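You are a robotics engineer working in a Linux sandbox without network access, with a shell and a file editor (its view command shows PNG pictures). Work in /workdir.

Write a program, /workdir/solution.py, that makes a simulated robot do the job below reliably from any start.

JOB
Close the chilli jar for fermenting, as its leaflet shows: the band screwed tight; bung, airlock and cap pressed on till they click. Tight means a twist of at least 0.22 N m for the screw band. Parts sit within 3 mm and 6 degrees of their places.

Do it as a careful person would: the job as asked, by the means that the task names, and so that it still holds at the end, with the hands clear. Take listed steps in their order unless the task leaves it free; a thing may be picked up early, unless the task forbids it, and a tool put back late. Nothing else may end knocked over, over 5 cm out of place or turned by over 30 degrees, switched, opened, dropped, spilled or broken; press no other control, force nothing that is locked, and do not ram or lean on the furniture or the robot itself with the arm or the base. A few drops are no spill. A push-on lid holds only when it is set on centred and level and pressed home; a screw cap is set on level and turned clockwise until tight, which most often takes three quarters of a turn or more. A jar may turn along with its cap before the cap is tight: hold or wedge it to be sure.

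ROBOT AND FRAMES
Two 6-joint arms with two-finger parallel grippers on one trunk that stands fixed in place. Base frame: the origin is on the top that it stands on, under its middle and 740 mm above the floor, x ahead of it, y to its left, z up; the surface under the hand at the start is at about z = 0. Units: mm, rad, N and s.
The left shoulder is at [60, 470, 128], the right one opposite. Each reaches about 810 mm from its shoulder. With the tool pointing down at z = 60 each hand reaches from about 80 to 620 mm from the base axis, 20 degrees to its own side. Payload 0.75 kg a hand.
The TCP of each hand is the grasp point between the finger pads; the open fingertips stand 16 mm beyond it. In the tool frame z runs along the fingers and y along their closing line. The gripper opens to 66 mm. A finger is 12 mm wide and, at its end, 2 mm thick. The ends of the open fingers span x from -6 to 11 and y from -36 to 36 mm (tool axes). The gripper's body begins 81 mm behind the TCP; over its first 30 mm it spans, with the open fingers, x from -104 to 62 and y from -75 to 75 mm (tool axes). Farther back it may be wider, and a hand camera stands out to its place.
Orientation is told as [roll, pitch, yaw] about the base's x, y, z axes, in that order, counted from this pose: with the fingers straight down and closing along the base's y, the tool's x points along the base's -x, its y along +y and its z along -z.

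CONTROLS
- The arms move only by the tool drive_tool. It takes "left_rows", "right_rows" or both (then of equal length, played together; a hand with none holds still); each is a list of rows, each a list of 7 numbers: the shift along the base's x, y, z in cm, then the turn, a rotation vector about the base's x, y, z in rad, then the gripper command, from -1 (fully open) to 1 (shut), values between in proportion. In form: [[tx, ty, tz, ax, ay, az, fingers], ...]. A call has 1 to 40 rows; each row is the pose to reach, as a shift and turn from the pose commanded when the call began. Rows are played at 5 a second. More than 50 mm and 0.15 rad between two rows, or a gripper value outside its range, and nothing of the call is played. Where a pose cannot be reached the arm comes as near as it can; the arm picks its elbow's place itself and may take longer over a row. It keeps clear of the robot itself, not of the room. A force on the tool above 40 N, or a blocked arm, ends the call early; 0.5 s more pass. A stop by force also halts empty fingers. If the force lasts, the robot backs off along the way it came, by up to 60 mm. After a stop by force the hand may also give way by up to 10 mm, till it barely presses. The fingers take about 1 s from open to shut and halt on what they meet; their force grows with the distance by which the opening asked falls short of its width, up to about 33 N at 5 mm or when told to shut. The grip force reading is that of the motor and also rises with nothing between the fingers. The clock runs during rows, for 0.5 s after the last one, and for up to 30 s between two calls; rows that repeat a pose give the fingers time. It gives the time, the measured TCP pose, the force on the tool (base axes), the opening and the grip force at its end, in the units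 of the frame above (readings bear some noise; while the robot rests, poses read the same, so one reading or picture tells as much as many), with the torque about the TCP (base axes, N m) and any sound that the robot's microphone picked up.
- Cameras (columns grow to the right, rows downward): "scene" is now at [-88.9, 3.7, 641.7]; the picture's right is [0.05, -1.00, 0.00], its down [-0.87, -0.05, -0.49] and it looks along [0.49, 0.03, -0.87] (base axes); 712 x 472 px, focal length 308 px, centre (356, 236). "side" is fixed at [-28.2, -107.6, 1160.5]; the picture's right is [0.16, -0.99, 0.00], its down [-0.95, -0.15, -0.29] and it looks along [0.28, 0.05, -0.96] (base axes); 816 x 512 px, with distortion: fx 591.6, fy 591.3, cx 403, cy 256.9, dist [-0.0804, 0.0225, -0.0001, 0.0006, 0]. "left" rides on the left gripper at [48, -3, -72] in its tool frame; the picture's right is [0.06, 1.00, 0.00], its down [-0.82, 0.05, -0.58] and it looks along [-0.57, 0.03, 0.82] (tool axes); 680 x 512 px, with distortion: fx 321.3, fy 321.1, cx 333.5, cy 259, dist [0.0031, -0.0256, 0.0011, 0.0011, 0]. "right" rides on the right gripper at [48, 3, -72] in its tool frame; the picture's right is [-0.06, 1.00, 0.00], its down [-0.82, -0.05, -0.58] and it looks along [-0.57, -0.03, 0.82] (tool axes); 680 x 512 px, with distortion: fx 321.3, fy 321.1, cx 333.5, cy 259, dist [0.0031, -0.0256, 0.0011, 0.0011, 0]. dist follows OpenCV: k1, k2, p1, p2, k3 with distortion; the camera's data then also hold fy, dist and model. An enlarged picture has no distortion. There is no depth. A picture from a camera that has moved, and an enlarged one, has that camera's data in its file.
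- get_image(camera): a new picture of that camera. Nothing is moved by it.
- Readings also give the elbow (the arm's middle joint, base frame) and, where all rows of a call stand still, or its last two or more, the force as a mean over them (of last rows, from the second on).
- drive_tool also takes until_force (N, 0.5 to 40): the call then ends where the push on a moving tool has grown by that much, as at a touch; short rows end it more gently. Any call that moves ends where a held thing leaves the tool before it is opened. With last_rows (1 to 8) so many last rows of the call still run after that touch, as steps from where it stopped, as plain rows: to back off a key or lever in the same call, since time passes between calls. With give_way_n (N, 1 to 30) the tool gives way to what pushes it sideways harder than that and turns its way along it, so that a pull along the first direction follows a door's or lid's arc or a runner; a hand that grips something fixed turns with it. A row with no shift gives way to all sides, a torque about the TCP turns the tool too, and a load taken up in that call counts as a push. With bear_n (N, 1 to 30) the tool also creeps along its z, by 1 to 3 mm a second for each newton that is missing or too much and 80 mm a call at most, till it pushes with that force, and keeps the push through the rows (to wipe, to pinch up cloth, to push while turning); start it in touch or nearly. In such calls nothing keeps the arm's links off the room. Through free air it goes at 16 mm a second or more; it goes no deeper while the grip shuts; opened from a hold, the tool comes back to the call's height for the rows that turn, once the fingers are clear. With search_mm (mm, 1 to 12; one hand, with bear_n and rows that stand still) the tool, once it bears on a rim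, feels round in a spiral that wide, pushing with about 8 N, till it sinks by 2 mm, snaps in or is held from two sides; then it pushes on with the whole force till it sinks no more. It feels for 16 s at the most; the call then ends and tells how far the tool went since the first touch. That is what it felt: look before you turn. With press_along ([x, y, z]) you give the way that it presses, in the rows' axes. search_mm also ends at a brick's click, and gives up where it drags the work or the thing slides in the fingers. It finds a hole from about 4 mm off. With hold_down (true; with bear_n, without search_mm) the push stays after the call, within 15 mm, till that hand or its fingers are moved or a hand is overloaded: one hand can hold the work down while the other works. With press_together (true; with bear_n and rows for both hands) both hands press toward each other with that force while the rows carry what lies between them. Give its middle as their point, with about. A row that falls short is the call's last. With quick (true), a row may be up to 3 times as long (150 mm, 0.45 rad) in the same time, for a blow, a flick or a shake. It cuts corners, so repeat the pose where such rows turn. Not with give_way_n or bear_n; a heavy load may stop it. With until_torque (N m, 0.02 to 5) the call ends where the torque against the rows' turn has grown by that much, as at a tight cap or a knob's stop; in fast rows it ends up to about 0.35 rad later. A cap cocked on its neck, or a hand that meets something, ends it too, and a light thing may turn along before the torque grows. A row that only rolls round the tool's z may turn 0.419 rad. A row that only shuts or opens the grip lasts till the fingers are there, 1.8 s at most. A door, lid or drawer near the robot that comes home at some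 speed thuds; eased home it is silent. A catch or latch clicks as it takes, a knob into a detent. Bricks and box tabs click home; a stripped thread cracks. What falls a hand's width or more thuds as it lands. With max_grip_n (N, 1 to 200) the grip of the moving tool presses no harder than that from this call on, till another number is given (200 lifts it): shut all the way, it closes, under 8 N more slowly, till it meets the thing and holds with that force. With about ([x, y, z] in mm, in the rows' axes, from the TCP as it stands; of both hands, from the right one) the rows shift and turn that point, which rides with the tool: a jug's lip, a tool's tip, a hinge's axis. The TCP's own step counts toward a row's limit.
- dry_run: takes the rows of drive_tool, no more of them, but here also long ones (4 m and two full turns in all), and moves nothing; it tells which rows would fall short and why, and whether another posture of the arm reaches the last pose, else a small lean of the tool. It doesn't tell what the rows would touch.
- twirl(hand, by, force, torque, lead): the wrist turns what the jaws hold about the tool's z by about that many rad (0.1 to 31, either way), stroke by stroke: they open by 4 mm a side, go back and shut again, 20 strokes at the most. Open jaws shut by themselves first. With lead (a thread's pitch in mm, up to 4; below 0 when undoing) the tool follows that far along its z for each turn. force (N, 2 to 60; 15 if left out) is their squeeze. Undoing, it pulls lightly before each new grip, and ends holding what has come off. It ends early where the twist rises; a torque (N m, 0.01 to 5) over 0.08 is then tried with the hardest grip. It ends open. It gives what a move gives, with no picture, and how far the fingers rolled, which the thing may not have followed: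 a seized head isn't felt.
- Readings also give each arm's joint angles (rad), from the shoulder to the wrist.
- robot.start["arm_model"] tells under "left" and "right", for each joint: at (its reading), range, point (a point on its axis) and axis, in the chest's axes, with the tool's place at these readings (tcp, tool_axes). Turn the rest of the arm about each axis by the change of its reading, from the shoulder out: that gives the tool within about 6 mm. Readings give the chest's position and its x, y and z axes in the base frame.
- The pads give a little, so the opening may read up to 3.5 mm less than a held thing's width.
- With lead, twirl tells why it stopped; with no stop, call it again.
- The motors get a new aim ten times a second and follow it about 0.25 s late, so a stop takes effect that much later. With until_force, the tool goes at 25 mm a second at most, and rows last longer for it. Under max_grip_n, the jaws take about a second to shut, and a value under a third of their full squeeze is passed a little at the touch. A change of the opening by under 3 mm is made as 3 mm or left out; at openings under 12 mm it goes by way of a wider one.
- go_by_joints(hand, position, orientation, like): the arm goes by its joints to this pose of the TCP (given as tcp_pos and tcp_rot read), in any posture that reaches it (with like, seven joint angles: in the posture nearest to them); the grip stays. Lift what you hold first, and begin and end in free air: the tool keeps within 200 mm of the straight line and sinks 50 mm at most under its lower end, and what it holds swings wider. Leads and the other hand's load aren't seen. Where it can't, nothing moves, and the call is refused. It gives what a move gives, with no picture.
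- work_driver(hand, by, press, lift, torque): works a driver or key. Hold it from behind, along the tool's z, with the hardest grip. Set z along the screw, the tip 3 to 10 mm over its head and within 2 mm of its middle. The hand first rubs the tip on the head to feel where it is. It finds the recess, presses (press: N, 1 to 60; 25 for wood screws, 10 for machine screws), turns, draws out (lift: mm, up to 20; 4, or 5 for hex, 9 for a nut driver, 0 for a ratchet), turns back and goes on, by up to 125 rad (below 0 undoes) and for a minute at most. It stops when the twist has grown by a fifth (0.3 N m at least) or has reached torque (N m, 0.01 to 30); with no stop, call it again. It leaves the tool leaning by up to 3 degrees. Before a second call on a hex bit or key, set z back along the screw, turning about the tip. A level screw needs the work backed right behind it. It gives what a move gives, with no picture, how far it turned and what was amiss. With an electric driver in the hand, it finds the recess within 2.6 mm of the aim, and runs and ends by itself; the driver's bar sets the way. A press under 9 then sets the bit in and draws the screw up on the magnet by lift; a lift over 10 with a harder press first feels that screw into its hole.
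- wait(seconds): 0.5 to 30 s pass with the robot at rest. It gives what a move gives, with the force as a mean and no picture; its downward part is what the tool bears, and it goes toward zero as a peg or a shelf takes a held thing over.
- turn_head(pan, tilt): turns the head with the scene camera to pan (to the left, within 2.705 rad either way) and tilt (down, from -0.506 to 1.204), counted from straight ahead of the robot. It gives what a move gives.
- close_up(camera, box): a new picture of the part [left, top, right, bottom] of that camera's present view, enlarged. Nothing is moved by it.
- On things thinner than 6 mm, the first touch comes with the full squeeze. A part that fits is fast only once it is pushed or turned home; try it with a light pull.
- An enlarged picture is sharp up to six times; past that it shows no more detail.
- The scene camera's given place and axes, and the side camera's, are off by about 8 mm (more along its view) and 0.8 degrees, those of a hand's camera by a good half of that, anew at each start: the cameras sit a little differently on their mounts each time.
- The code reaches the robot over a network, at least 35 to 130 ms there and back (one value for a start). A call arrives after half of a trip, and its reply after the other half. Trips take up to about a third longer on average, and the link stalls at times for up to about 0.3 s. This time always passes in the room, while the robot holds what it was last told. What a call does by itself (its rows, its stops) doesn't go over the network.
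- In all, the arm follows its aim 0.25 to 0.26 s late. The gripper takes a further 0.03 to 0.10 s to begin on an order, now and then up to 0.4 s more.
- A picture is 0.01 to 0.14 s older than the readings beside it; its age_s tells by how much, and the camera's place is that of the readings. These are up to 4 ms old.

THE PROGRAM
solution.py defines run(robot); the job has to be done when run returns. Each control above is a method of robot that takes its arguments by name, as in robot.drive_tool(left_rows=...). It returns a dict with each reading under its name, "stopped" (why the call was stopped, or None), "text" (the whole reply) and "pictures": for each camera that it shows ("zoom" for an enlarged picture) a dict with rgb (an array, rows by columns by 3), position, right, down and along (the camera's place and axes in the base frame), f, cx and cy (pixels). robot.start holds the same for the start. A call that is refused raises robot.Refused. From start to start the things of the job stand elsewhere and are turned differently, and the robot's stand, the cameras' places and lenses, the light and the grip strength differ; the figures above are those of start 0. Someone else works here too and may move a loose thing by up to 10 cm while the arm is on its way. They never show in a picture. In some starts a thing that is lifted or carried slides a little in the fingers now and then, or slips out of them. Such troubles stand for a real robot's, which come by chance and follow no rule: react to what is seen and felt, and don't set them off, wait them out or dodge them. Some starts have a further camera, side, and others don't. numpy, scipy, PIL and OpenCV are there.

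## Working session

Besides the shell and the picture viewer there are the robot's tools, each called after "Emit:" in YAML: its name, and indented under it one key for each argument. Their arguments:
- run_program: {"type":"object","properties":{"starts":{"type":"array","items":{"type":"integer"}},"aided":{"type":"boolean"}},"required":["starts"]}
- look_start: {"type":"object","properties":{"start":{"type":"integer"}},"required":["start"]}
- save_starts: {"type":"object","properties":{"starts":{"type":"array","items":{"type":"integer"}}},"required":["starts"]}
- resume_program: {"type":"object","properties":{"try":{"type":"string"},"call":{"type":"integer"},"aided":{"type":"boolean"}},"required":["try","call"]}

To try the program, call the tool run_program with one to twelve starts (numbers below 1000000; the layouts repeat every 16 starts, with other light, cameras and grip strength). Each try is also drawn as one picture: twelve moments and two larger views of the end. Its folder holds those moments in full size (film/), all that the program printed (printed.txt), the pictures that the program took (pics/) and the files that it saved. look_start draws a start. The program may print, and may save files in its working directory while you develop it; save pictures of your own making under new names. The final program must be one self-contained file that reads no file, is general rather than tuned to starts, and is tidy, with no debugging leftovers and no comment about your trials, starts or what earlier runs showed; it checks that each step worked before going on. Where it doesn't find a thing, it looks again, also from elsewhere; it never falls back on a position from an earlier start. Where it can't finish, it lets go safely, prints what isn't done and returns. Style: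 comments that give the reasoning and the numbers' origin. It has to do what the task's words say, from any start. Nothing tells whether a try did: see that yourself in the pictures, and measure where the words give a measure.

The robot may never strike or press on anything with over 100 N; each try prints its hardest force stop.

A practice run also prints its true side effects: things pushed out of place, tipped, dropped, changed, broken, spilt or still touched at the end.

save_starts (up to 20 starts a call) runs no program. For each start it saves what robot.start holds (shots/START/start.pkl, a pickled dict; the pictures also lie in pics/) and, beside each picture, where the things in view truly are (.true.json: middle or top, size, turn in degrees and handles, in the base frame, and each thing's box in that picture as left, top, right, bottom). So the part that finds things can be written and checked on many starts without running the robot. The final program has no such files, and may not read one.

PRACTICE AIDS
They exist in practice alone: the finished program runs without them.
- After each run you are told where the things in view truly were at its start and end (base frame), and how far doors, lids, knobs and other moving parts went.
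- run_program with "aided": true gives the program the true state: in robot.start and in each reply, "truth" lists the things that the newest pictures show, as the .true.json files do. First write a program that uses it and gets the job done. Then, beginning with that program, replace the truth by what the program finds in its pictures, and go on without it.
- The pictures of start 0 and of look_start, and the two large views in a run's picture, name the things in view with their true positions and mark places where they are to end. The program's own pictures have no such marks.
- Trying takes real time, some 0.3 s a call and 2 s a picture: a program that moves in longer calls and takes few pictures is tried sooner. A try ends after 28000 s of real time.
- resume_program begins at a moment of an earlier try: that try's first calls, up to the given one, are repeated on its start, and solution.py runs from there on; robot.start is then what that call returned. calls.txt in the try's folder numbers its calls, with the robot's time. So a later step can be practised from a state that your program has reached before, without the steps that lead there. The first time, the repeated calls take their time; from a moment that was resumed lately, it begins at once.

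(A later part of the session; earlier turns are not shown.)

```bash
cd /workdir && cat src/c_vision.py
```

```text
# ---------------------------------------------------------------- seeing a part's edges

class View:
    """An undistorted picture, with the best known pose of its camera."""

    def __init__(self, picture, camera, stance):
        self.camera, self.stance = camera, stance  # stance: the joint angles, or the head camera's pose
        self.f = picture['f']
        self.centre = np.array([picture['cx'], picture['cy']]) - 0.5  # cx, cy count from a pixel's corner
        self.rgb = picture['rgb']
        if picture.get('dist') is not None:
            ideal = np.array([[self.f, 0, self.centre[0]], [0, self.f, self.centre[1]], [0, 0, 1]])
            real = ideal.copy()
            real[1, 1] = picture.get('fy', self.f)
            self.rgb = cv2.undistort(self.rgb, real, np.array(picture['dist'], float), None, ideal)
        self.size = np.array(self.rgb.shape[1::-1])
        self.image = cv2.GaussianBlur(self.rgb.astype(np.float32), (0, 0), 0.7)
        self.pose = camera_pose(picture)
        self.blocked = np.zeros(self.rgb.shape[:2], np.uint8)  # pixels that the fingers cover
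        self.solids = []  # (shape, pose) of the parts that may stand in the way
        self.fields, self.tints = {}, {}

    @property
    def eye(self):
        return self.pose[:3, 3]

    def project(self, points):
        local = (points - self.eye) @ self.pose[:3, :3]
        return self.centre + self.f * local[..., :2] / np.maximum(local[..., 2:], 1)

    def ray(self, pixels):
        plane = (pixels - self.centre) / self.f
        return np.concatenate([plane, np.ones_like(plane[..., :1])], -1) @ self.pose[:3, :3].T

    def on_level(self, pixels, height):
        ray = self.ray(pixels)
        return self.eye + ray * (height - self.eye[2]) / np.minimum(ray[..., 2:], -1e-3)

    def scale(self, point):
        """Pixels per mm at this point."""
        return self.f / max((point - self.eye) @ self.pose[:3, 2], 1)

    def shows(self, points, other_than=None):
        pixels = self.project(points)
        seen = ((pixels > 4) & (pixels < self.size - 5)).all(-1)
        column, row = np.clip(np.round(pixels), 0, self.size - 1).astype(int).T
        seen &= self.blocked[row, column] == 0
        for shape, T in self.solids:
            if shape is not other_than and seen.any():
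                back = inv(T)
                seen[seen] = ~shape.hides(apply(back, points[seen]), apply(back, self.eye[None])[0])
        return seen

    def contrast(self, pixels, normals, half):
        """The colour step across each edge sample, at offsets of -half .. half pixels."""
        line = pixels[:, None] + np.arange(-half - 1, half + 2)[:, None] * normals[:, None]
        strip = 0
        for side in (-2, 0, 2):
            at = (line + side * normals[:, None, ::-1] * [1, -1]).astype(np.float32)
            strip = strip + cv2.remap(self.image, at[..., 0], at[..., 1], cv2.INTER_LINEAR,
                                      borderMode=cv2.BORDER_REPLICATE)
        return norm(strip[:, 2:] - strip[:, :-2], axis=-1) / 3

    def field(self, blur):
        """Edge directions as (cos 2a, sin 2a), faded where the step is under some 8 grey levels."""
        if blur not in self.fields:
            smooth = cv2.GaussianBlur(self.image, (0, 0), blur)
            gx, gy = cv2.Sobel(smooth, -1, 1, 0) / 4, cv2.Sobel(smooth, -1, 0, 1) / 4
            power = (gx * gx + gy * gy).sum(-1) + (12 / blur) ** 2
            self.fields[blur] = np.stack([(gx * gx - gy * gy).sum(-1), 2 * (gx * gy).sum(-1)]) / power
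        return self.fields[blur]

    def tint(self, colour):
        """How well each pixel has this colour (0 .. 1), judged against the grey mat around it."""
        if not self.tints:
            free = self.blocked == 0
            image = self.image + 4
            dull = np.ptp(image, axis=2) / image.max(2)
            grey = np.median(image[free & (dull <= np.median(dull[free]))], axis=0)
            hue, saturation, value = cv2.split(cv2.cvtColor(image / grey, cv2.COLOR_RGB2HSV))
            # The mat's own brightness varies with sun and shade: take its median over 130 mm.
            shrink = min(31 / (130 * self.scale(self.on_level(self.size / 2, 0))), 1)
            small = cv2.resize(np.where(free, value, 1), None, fx=shrink, fy=shrink, interpolation=cv2.INTER_AREA)
            mat = cv2.medianBlur(np.clip(small * 80, 1, 255).astype(np.uint8), 31)
            light = value / cv2.resize(mat.astype(np.float32) / 80, value.shape[::-1])
            for name, (middle, width, least) in HUES.items():
                off = np.abs((hue - middle + 180) % 360 - 180)
                self.tints[name] = ramp(off, width + 5, width - 3) * ramp(saturation, least - 0.08, least + 0.08)
            self.tints['white'] = ramp(light, 1.03, 1.35) * ramp(saturation, 0.4, 0.28)
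            self.tints['black'] = ramp(light, 0.9, 0.35) * ramp(saturation * light, 0.3, 0.2)
            self.tints['mat'] = ramp(np.abs(np.log(light)), 0.5, 0.3) * ramp(saturation, 0.35, 0.25)
        return self.tints[colour]

    def tint_at(self, colour, points):
        column, row = np.clip(np.round(self.project(points)), 0, self.size - 1).astype(int).T
        return self.tint(colour)[row, column]


# Hue and its half width in degrees, and the least saturation, as measured on the parts.
HUES = {'red': (0, 12, 0.33), 'orange': (17, 10, 0.5), 'wood': (33, 10, 0.27), 'yellow': (51, 9, 0.25),
        'blue': (225, 20, 0.35)}


def ramp(value, zero, one):
    return np.clip((value - zero) / (one - zero), 0, 1)


def camera_pose(picture):
    axes = np.stack([picture['right'], picture['down'], picture['along']], 1)
    return pose(Rotation.from_matrix(axes).as_matrix(), np.array(picture['position'], float))


def outline(view, shape, T):
    """The shape's visible edge samples at pose T: own coordinates, pixels and normals in the picture."""
    points, tangents = shape.edges(apply(inv(T), view.eye[None])[0])
    seen = view.shows(apply(T, points), shape)
    points, tangents = points[seen], tangents[seen]
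    pixels = view.project(apply(T, points))
    along = unit(view.project(apply(T, points + 0.01 * tangents)) - pixels)
    return points, pixels, along[:, ::-1] * [-1, 1]


def slide(view, shape, T, reach):
    """Slide the outline over the picture by up to reach mm; return its best match and the pose there."""
    _, pixels, normals = outline(view, shape, T)
    if len(pixels) < 20:
        return -1.0, T
    scale = view.scale(T[:3, 3])
    n = int(reach * scale) + 1
    field = np.pad(view.field(max(1.5, round(scale / 2))), ((0, 0), (n, n), (n, n)))
    every = len(pixels) // 150 + 1
    match = 0
    for (x, y), (a, b) in zip(np.round(pixels[::every]).astype(int), normals[::every].astype(np.float32)):
        window = field[:, y:y + 2 * n + 1, x:x + 2 * n + 1]
        match = match + window[0] * (a * a - b * b) + window[1] * (2 * a * b)
    y, x = np.unravel_index(match.argmax(), match.shape)
    middle = apply(T, shape.middle[None])[0]
    there = view.eye + view.ray(view.project(middle) + [x - n, y - n]) * view.f / view.scale(middle)
    return match.max() / len(pixels[::every]), shifted(T, there - middle)


def snap(slopes, contrast, stiffness, pull, spread, tries):
    """Find the small motion that lays the most edge samples on edges of the picture.

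    slopes: pixels per unit of motion for each sample. The prior pulls toward the motion `pull`.
    Rings that lie close together are easily mistaken for each other, so many first guesses
    are annealed side by side and the best is kept.
    """
    before, at, after = contrast[:, :-2], contrast[:, 1:-1], contrast[:, 2:]
    half = at.shape[1] // 2
    index, sample = np.arange(at.shape[1]), np.arange(len(at))
    peak = (at > before) & (at >= after) & (at > 5)  # 5 grey levels is above the cameras' grain
    offset = index - half + 0.5 * (before - after) / np.minimum(before - 2 * at + after, -1e-6)
    strength = np.where(peak, at / (at + 15), 0)
    below = np.maximum.accumulate(np.where(peak, index, -999), 1)
    above = np.minimum.accumulate(np.where(peak, index, 999)[:, ::-1], 1)[:, ::-1]
    nearest = np.clip(np.where(index - below <= above - index, below, above), 0, 2 * half)
    strength = strength[sample[:, None], nearest]
    offset = np.where(strength > 0, offset[sample[:, None], nearest], 0)

    n = len(stiffness)
    scatter = np.linalg.cholesky(inv(2 * slopes.T @ slopes / len(slopes) / spread ** 2 + stiffness))
    motion = np.random.default_rng(0).standard_normal((tries, n)) @ scatter.T
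    motion[0] = 0
    squares = (slopes[:, :, None] * slopes[:, None, :]).reshape(len(slopes), -1)
    for sigma in [*np.geomspace(max(0.3 * spread, 1.5), 1, 8), 1]:
        shift = motion @ slopes.T
        k = np.clip(np.round(shift).astype(int) + half, 0, 2 * half)
        weight = strength[sample, k] * np.exp(-0.5 * np.minimum(((offset[sample, k] - shift) / sigma) ** 2, 50))
        # Neighbouring samples err alike, so ten of them count as one.
        gain = 0.1 / sigma ** 2
        score = 0.1 * weight.sum(1) - 0.5 * np.einsum('ki,ij,kj->k', motion - pull, stiffness, motion - pull)
        normal = gain * (weight @ squares).reshape(-1, n, n) + stiffness
        motion = np.linalg.solve(normal, (gain * (weight * offset[sample, k]) @ slopes + stiffness @ pull)[..., None])
        motion = motion[..., 0]
    best = score.argmax()
    return motion[best], weight[best].mean(), normal[best]


Fit = namedtuple('Fit', 'pose support sureness share')
NO_FIT = Fit(None, 0.0, None, 0.0)


def fit(view, shape, guess, sigma):
    """Fit the shape's edges, from a guess that is within some 4 mm in the picture.

    sigma is the guess's doubt: along the shape's x, y, z, then about its x, y (and z, if that shows).
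    The Fit holds the pose, the mean edge strength under the outline (0 .. 1), the information
    matrix of the pose in the same terms as sigma, and the share of the outline that is in view.
    """
    n, T = len(sigma), guess
    stiffness = np.diag(1 / np.square(sigma))
    scale = view.scale(apply(T, shape.middle[None])[0])
    for spread, tries in ((max(2 * scale, 2), 120), (max(0.7 * scale, 1), 50), (1, 1)):
        points, pixels, normals = outline(view, shape, T)
        if len(points) < 20:
            return NO_FIT
        motions = [points + 0.01 * e for e in (X, Y, Z)] + [points + 0.01 * np.cross(e / 100, points) for e in (X, Y, Z)]
        slopes = np.stack([((view.project(apply(T, p)) - pixels) * normals).sum(1) for p in motions], 1)
        slopes = (slopes * [100, 100, 100, 1e4, 1e4, 1e4])[:, :n]
        back = inv(T) @ guess
        pull = np.r_[back[:3, 3], rotvec(back[:3, :3])][:n]
        motion, support, sureness = snap(slopes, view.contrast(pixels, normals, int(3 * spread) + 5),
                                         stiffness, pull, spread, tries)
        T = T @ pose(rot(np.r_[motion[3:], 0][:3]), motion[:3])
    return Fit(T, support, sureness, len(points) / len(shape.edges(apply(inv(T), view.eye[None])[0])[0]))


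# ---------------------------------------------------------------- finding a part anywhere

def blobs(view, shape, colour, area, count):
    """The places in the area (x0, y0, x1, y1) where a part-sized patch of the colour stands out most."""
    cell = 2.0
    grid = np.stack(np.meshgrid(np.arange(area[0], area[2], cell), np.arange(area[1], area[3], cell),
                                [max(shape.height * 0.4, 10)], indexing='ij'), -1)[:, :, 0]
    pixels = view.project(grid).astype(np.float32)
    plan = cv2.remap(view.tint(colour) * (view.blocked == 0), pixels[..., 0], pixels[..., 1], cv2.INTER_LINEAR)
    n = int(0.9 * shape.radius / cell)
    disc = cv2.getStructuringElement(cv2.MORPH_ELLIPSE, (2 * n + 1, 2 * n + 1)).astype(np.float32)
    if shape.inside[:, :2].std() * np.sqrt(2) > 0.8 * shape.radius:
        disc = cv2.circle(disc, (n, n), int(0.6 * n), 0, -1)  # a ring
    score = cv2.filter2D(plan, -1, disc / disc.sum()) - 0.6 * cv2.GaussianBlur(plan, (0, 0), 2 * n)
    score[norm(grid[..., :2] - MAST_FOOT, axis=-1) < 55] = 0
    for _ in range(count):
        i, j = np.unravel_index(score.argmax(), score.shape)
        if score[i, j] > 0.04:
            yield grid[i, j]
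        score[norm(grid - grid[i, j], axis=-1) < shape.radius + 4] = 0


def resting_poses(shape, spot, ways):
    """The shape about this spot on the table: standing, upside down, or lying in any direction."""
    poses = []
    if 'up' in ways:
        poses.append(pose(origin=spot * [1, 1, 0]))
    if 'down' in ways:
        poses.append(pose(DOWNWARD, spot * [1, 1, 0] + Z * shape.height))
    if 'side' in ways:
        poses += [laid(axis, spot * [1, 1, 0] + Z * shape.radius - axis * shape.height / 2)
                  for axis in spin(Z, np.arange(24) * np.pi / 12)[..., 0]]
    return poses


def likeness(view, shape, colour, T):
    """How well the picture bears out the part at this pose: its edges' directions, and its colour."""
    _, pixels, normals = outline(view, shape, T)
    inside = apply(T, shape.inside)
    inside = inside[view.shows(inside, shape)]
    if len(pixels) < 20 or len(inside) < 15:
        return 0.0
    column, row = np.round(pixels).astype(int).T
    cos2, sin2 = view.field(1.5)[:, row, column]
    a, b = normals.T
    edges = np.mean(cos2 * (a * a - b * b) + sin2 * 2 * a * b)
    return edges * min(1.0, 0.2 + 1.3 * view.tint_at(colour, inside).mean())


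def search(view, shape, colour, area, ways):
    """All plausible finds of the part in this view, as (likeness, Fit)."""
    finds = []
    for spot in blobs(view, shape, colour, area, 9 if colour == 'black' else 5):  # shadows are black, too
        tried = [slide(view, shape, T, max(0.35 * shape.span, 18)) for T in resting_poses(shape, spot, ways)]
        tried.sort(key=lambda each: -each[0])
        for match, T in tried[:3]:
            if match > 0.2 and match > 0.75 * tried[0][0]:
                lying = abs(T[2, 2]) < 0.5
                found = fit(view, shape, T, [8, 8, 8, 0.15 if lying else 0.02, 0.02])
                if found.share > 0.45:
                    finds.append((likeness(view, shape, colour, found.pose), found))
    return finds
```

```bash
cd /workdir && cat src/d_survey.py src/e_arm.py src/f_room.py
```

```text
# ---------------------------------------------------------------- self-calibration

class Survey:
    """Where the hands and cameras truly are, worked out from everything that they have seen.

    The readings are some mm and degrees off, but smoothly and repeatably so. Each upright part
    is a landmark of known height, and all sightings of all landmarks are adjusted together.
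    """

    # Doubt before any sighting. A camera's mount: shift, then turn, as the robot's data give them.
    HAND_MOUNT, HEAD_MOUNT = [2.5, 2.5, 4.5] + [0.008] * 3, [7, 7, 12] + [0.014] * 3
    ARM = [0.03] * 6 + [0.03, 0.04, 0.06, 0.06] + [2] * 3 + [1.5] * 2

    def __init__(self, chains, mounts):
        self.chains, self.mounts = chains, mounts
        self.doubt = {'scene': self.HEAD_MOUNT, **{side: self.HAND_MOUNT + self.ARM for side in chains}}
        self.flaws = {camera: np.zeros(len(doubt)) for camera, doubt in self.doubt.items()}
        self.sightings = {camera: [] for camera in self.doubt}
        self.fingers = {side: [] for side in chains}
        self.marks, self.levels = [], []
        self.ends = np.cumsum([0] + [len(doubt) for doubt in self.doubt.values()])
        self.adjust(1)

    def tool(self, side, q):
        return self.chains[side].tool(q, self.flaws[side][6:])

    def joints(self, side, T):
        """The joint readings at which the tool truly has the pose T."""
        chain = self.chains[side]
        q = chain.solve(T)
        for _ in range(4):
            q = chain.solve(T @ inv(self.tool(side, q)) @ chain.tool(q))
        return q

    def camera(self, camera, stance, flaws=None):
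        flaws = self.flaws[camera] if flaws is None else flaws
        if camera != 'scene':
            stance = self.chains[camera].tool(stance, flaws[6:]) @ self.mounts[camera]
        return stance @ pose(rot(flaws[3:6]), flaws[:3])

    def new_mark(self, origin, level):
        self.marks.append(np.array(origin, float))
        self.levels.append(level)
        return len(self.marks) - 1

    def add(self, view, mark, found, radius):
        """Note a sighting; its doubt is widened by what the shapes and the arm's model leave out."""
        seen = inv(view.pose) @ found.pose
        sight = seen[:3, 3] @ seen[:3, :3]
        doubt = inv(found.sureness) + np.diag([0.2 ** 2 + (0.001 * norm(sight)) ** 2] * 3 + [0.008 ** 2] * 2)
        doubt[:3, :3] += np.outer(sight, sight) * (0.004 + 0.25 * norm(sight) / view.f / radius) ** 2
        self.sightings[view.camera].append((view.stance, mark, seen, inv(np.linalg.cholesky(doubt))))

    def add_fingers(self, view, found):
        doubt = inv(found.sureness) + np.diag([0.25 ** 2] * 3 + [0.008 ** 2] * 3)
        self.fingers[view.camera].append((inv(view.pose) @ found.pose, inv(np.linalg.cholesky(doubt))))

    def misfits(self, camera, flaws, marks):
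        """Each sighting's misfit in units of its doubt, padded to six numbers."""
        rows = []
        if self.sightings[camera]:
            stance, mark, seen, whiten = map(np.array, zip(*self.sightings[camera]))
            T = self.camera(camera, stance, flaws) @ seen
            off = np.einsum('nij,ni->nj', T[:, :3, :3], marks[mark] - T[:, :3, 3])
            off = np.c_[off, -T[:, 2, 1], T[:, 2, 0]]
            rows.append(np.c_[np.einsum('nij,nj->ni', whiten, off), np.zeros(len(off))])
        for seen, whiten in self.fingers.get(camera, []):
            off = inv(self.mounts[camera] @ pose(rot(flaws[3:6]), flaws[:3]) @ seen)
            rows.append([whiten @ np.r_[off[:3, 3], rotvec(off[:3, :3])]])
        return np.vstack(rows) if rows else np.zeros((0, 6))

    def adjust(self, rounds=3):
        """Gauss-Newton steps; a sighting that disagrees with the rest loses its weight."""
        ends = self.ends
        # A landmark is free in x and y, and stands within 0.3 mm of its level.
        stiffness = np.concatenate([*self.doubt.values(), np.tile([300, 300, 0.3], len(self.marks))]) ** -2.0
        for _ in range(rounds):
            marks = np.array(self.marks).reshape(-1, 3)
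            off = np.concatenate([*self.flaws.values(), np.outer(marks[:, 2] - self.levels, Z).ravel()])
            normal, push = np.diag(stiffness), -stiffness * off
            for first, (camera, flaws) in zip(ends, self.flaws.items()):
                misfit = self.misfits(camera, flaws, marks)
                if not len(misfit):
                    continue
                slopes = np.zeros(misfit.shape + off.shape)
                for k, step in enumerate(np.eye(len(flaws)) * 1e-5):
                    slopes[..., first + k] = (self.misfits(camera, flaws + step, marks) - misfit) / 1e-5
                mark = np.array([sighting[1] for sighting in self.sightings[camera]], int)
                for k, step in enumerate((X, Y, Z)):
                    change = self.misfits(camera, flaws, marks + step) - misfit
                    slopes[np.arange(len(mark)), :, ends[-1] + 3 * mark + k] = change[:len(mark)]
                weight = 1 / np.sqrt(1 + (misfit ** 2).sum(1) / 12)
                slopes = (slopes * weight[:, None, None]).reshape(-1, len(off))
                normal += slopes.T @ slopes
                push -= slopes.T @ (misfit * weight[:, None]).ravel()
            step = np.linalg.solve(normal, push)
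            for first, flaws in zip(ends, self.flaws.values()):
                flaws += step[first:first + len(flaws)]
            self.marks = list(marks + step[ends[-1]:].reshape(-1, 3))
        self.covariance = inv(normal)

    def scatter(self, view, point, mark=None):
        """The standard deviation, in mm, of where this point (or landmark) will show in the view."""
        flaws, first = self.flaws[view.camera], self.ends[list(self.flaws).index(view.camera)]
        slopes = np.zeros((3, len(self.covariance)))
        local = inv(view.pose) @ np.r_[point, 1]
        base = self.camera(view.camera, view.stance) @ local
        for k, step in enumerate(np.eye(len(flaws)) * 1e-5):
            slopes[:, first + k] = (self.camera(view.camera, view.stance, flaws + step) @ local - base)[:3] / 1e-5
        if mark is not None:
            slopes[:, self.ends[-1] + 3 * mark:][:, :3] = -np.eye(3)
        return np.sqrt(np.linalg.eigvalsh(slopes @ self.covariance @ slopes.T)[-1])


# ---------------------------------------------------------------- moving one arm

class Lost(Trouble):
    """The part has left the fingers."""


def tool_reading(reply, side):
    axes = Rotation.from_euler('xyz', reply[side + '_tcp_rot']).as_matrix() @ DOWNWARD
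    return pose(axes, np.array(reply[side + '_tcp_pos']))


class Arm:
    """Moves the true tool along true paths, through joints that stick."""

    # A joint follows its aim only once the aim leads by this much (found by stepping to and fro).
    STICTION = np.array([4.5, 8.5, 7.5, 2.0, 2.5, 4.0]) / 1000
    DROOP = np.array([0, 14, 11, 0, 0, 0]) / 1000  # and gravity holds it this far past its aim
    WIDEST = 66.0

    def __init__(self, robot, side, survey):
        self.robot, self.side, self.survey, self.chain = robot, side, survey, survey.chains[side]
        self.lead = np.zeros(6)  # how far each joint's aim is ahead of it, within its stiction
        self.q = self.chain.solve(tool_reading(robot.start, side))
        self.grip = -1.0
        self.held, self.hold = None, None  # the thing in the fingers, and its pose in the tool frame
        self.note(robot.start)

    @property
    def tool(self):
        return self.survey.tool(self.side, self.q)

    def note_joints(self, q):
        self.lead = np.clip(self.lead - (q - self.q), -self.STICTION, self.STICTION)
        self.q = q

    def note(self, reply):
        self.note_joints(self.chain.solve(tool_reading(reply, self.side)))
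        self.width = reply[self.side + '_grip_width']
        self.force = np.array(reply.get(self.side + '_mean force', reply[self.side + '_wrist_force']))
        self.torque = np.array(reply[self.side + '_torque'])

    def drive(self, rows, **options):
        """rows: shifts in mm and rotation vectors."""
        rows = [[*map(float, row[:3] / 10), *map(float, row[3:]), float(self.grip)] for row in np.array(rows, float)]
        reply = self.robot.drive_tool(**{self.side + '_rows': rows}, **options)
        self.note(reply)
        return reply

    def play(self, path, **options):
        """Run through these joint angles, one a row, with each aim leading its joint's motion."""
        start, lead, aims = self.q, self.lead, []
        origin = self.chain.tool(start + lead - self.DROOP)
        for q, step in zip(path, np.diff([start, *path], axis=0)):
            lead = lead + (np.sign(step) * self.STICTION - lead) * np.minimum(np.abs(step) / 0.0008, 1) ** 2
            aims.append(q + lead - self.DROOP)
        aims = self.chain.tool(aims + aims[-1:])
        self.lead = lead + path[-1] - start  # note() takes off what the joints really did
        reply = self.drive(np.c_[aims[:, :3, 3] - origin[:3, 3], rotvec(aims[:, :3, :3] @ origin[:3, :3].T)], **options)
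        # A joint that has come along is at the edge of its stiction, whatever the sums say.
        dragged = (np.abs(self.q - start) > 0.004) & (np.abs(lead) > 0.99 * self.STICTION)
        self.lead = np.where(dragged, lead, self.lead)
        return reply

    def spaced(self, corners, pace):
        """Joint angles along a polyline, at most pace mm and 0.11 rad of the tool's motion apart."""
        fine = np.vstack([np.linspace(a, b, 30) for a, b in zip(corners, corners[1:])])
        T = self.chain.tool(fine)
        turns = norm(rotvec(T[1:, :3, :3] @ np.swapaxes(T[:-1, :3, :3], 1, 2)), axis=1)
        rows = np.r_[0, np.cumsum(np.maximum(norm(np.diff(T[:, :3, 3], axis=0), axis=1) / pace, turns / 0.11) + 1e-9)]
        n = int(rows[-1]) + 1
        # The first and last rows are half as long, for a soft start and stop.
        marks = np.r_[(np.arange(n) + 0.5) * rows[-1] / n, rows[-1]]
        return np.stack([np.interp(marks, rows, joint) for joint in fine.T], 1)

    def travel(self, corners):
        """Go through free air. A call lands some 4 % of its length off, so a long way ends with a short call."""
        path = self.spaced([self.q, *corners], 35)
        ends = [*range(20, len(path) - 4, 20), *([len(path) - 3] if len(path) > 6 else [])]
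        for piece in np.split(path, ends):
            self.demand(self.play(self.spaced([self.q, piece[0]], 25)[1:-1].tolist() + piece.tolist()))

    def glide(self, T, pace=15.0, **options):
        """One straight move of the true tool to the pose T."""
        here = self.tool
        shift, turn = T[:3, 3] - here[:3, 3], rotvec(T[:3, :3] @ here[:3, :3].T)
        n = int(max(norm(shift) / pace, norm(turn) / 0.08)) + 1
        share = np.arange(1, n + 1)[:, None] / n
        poses = pose(rot(share * turn) @ here[:3, :3], here[:3, 3] + share * shift)
        return self.play(self.survey.joints(self.side, poses), **options)

    def miss(self, T):
        """How far the tool is from T: sideways and in height (mm), and turned (rad)."""
        off = T[:3, 3] - self.tool[:3, 3]
        return norm(off[:2]), abs(off[2]), norm(rotvec(T[:3, :3] @ self.tool[:3, :3].T))

    def go(self, T, within=2.0, pace=15.0):
        for _ in range(5):
            self.demand(self.glide(T, pace))
            sideways, height, turn = self.miss(T)
            if sideways < within and height < within + 0.5 and turn < 0.01 + 0.005 * within:
                return
        if max(sideways, height) > within + 3:
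            raise Trouble('the %s arm does not get to its pose' % self.side)

    def demand(self, reply):
        if reply['stopped']:
            raise Trouble('the %s arm was stopped: %s' % (self.side, reply['stopped']))

    def open_to(self, width):
        self.grip = np.clip(1 - 2 * width / self.WIDEST, -1, 1)
        return self.drive(np.zeros((2, 6)))

    def squeeze(self, force):
        self.grip = 1.0
        return self.drive(np.zeros((4, 6)), max_grip_n=force)

    def look(self, points=None):
        """A picture from this hand; an enlarged one if there are points to frame."""
        if points is None:
            picture = self.robot.get_image(camera=self.side)['pictures'][self.side]
        else:
            lens = self.robot.start['pictures'][self.side]
            local = apply(inv(self.survey.camera(self.side, self.q)), points)
            box = frame_box(lens, [lens['cx'], lens['cy']] + lens['f'] * local[:, :2] / np.maximum(local[:, 2:], 1))
            picture = self.robot.close_up(camera=self.side, box=box)['pictures']['zoom']
        self.note_joints(self.chain.solve(camera_pose(picture) @ inv(self.survey.mounts[self.side])))
        view = View(picture, self.side, self.q)
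        view.pose = self.survey.camera(self.side, self.q)
        Fingers(self.width).cover(view, self.tool)
        return view


def frame_box(lens, pixels):
    """A box of the picture's own proportions around these pixels, enlarging five times at most."""
    size = np.array(lens['rgb'].shape[1::-1])
    low, high = np.clip(pixels.min(0), 0, size), np.clip(pixels.max(0), 0, size)
    half = np.clip(((high - low) / size).max(), 0.2, 1) * size / 2
    middle = np.clip((low + high) / 2, half, size - half)
    return [int(v) for v in (*(middle - half), *(middle + half))]


# ---------------------------------------------------------------- keeping clear of things

def hand_balls(width):
    """The hand as balls (x, y, z, radius) in the tool frame; the body's size is the robot's own figure."""
    balls = []
    for back in (0, 6, 12, 20, 30, 42, 54, 66, 80):
        corners = finger_section(width, back)
        corners = np.vstack([corners, (corners + np.roll(corners, 1, 0)) / 2])
        balls += [[*corner * [1, side, 1], back / 20] for corner in corners for side in (-1, 1)]
    for x, y in itertools.product(np.linspace(-92, 50, 8), np.linspace(-63, 63, 7)):
        balls.append([x, y, -93, 18])
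    balls += [[48, 0, -80, 22], [-85, 0, -125, 35], [40, 0, -125, 35], [-35, 0, -125, 45], [0, 0, -160, 45]]
    return np.array(balls)


class Room:
    """Upright posts (x, y, radius, top) that stand for everything on the table."""

    # The robot's own mast, leaning back from its foot.
    MAST = [(10, 0, 58, 20), (5, 0, 28, 80), (-15, 0, 28, 180), (-40, 0, 28, 300), (-70, 0, 30, 700)]

    def __init__(self, posts, far, sides):
        self.posts = np.array(self.MAST + list(posts), float)
        self.far, self.sides = far, sides

    def gap(self, centres, radii, table=True):
        """The least gap between any of these balls and the room, over the last axis."""
        x, y, z = np.moveaxis(centres, -1, 0)
        # Beyond the parts stand things that were not surveyed: leaflets ahead, other work at the sides.
        gaps = [np.maximum(self.far - x, z - 290), np.maximum(np.minimum(y - self.sides[0], self.sides[1] - y), z - 130)]
        if table:
            gaps.append(z + 12)  # a fingertip may come right down to the table
            gaps.append(np.where(radii > 2, z - 4, 99))
        least = np.min(gaps, 0)
        for px, py, radius, top in self.posts:
            out, up = np.hypot(x - px, y - py) - radius, z - top
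            least = np.minimum(least, np.where((out > 0) & (up > 0), np.hypot(out, up), np.maximum(out, up)))
        return (least - radii).min(-1)

    def clearance(self, arm, q, width, load=None):
        """The least gap of the hand, the forearm and a load (balls in the tool frame) at these joint angles."""
        elbow, wrist, T = arm.chain.links(q, arm.survey.flaws[arm.side][6:])
        balls = hand_balls(width) if load is None else np.vstack([hand_balls(width), load])
        centres = apply(T, balls[:, :3])
        forearm = wrist[..., None, :] + np.linspace(0, 1, 7)[:, None] * (elbow - wrist)[..., None, :]
        own_stand = norm(centres[..., :2] - arm.chain.shoulder[:2], axis=-1) - balls[:, 3] - 60
        return np.min([self.gap(centres, balls[:, 3]), self.gap(forearm, np.full(7, 40.0)), own_stand.min(-1)], 0)

    def route(self, arm, goal, load=None):
        """The corners of a way to these joint angles: straight if that is clear, else up, over and down."""
        def raised(q, height, ahead):
            _, wrist, T = arm.chain.links(q)
            to = wrist - arm.chain.shoulder + [ahead, 0, max(height - wrist[2], 0)]
            to[:2] *= min(1, np.sqrt(max(585 ** 2 - to[2] ** 2, 1)) / norm(to[:2]))
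            return arm.chain.solve(shifted(T, arm.chain.shoulder + to - wrist))

        ends = self.clearance(arm, np.array([arm.q, goal]), arm.width, load)
        ways = [[goal]] + [[raised(arm.q, height, ahead), raised(goal, height, ahead), goal]
                           for ahead in (0, 50, -50, 110) for height in range(320, 520, 30)]
        best = (-np.inf, None)
        for corners in ways:
            path = arm.spaced([arm.q, *corners], 12)
            # The margin is 20 mm, but for the first and last steps, which start from the ends' own gaps.
            steps = np.arange(len(path))
            need = np.minimum(20, np.minimum(ends[0] - 2 + steps, ends[1] - 2 + steps[::-1]))
            slack = (self.clearance(arm, path, arm.width, load) - need).min()
            if arm.chain.spare(path).min() > -0.15 and slack > best[0]:
                best = (slack, corners)
            if best[0] >= 0:
                break
        if best[0] < -12:
            raise Trouble('no clear way for the %s arm' % arm.side)
        return best[1]
```

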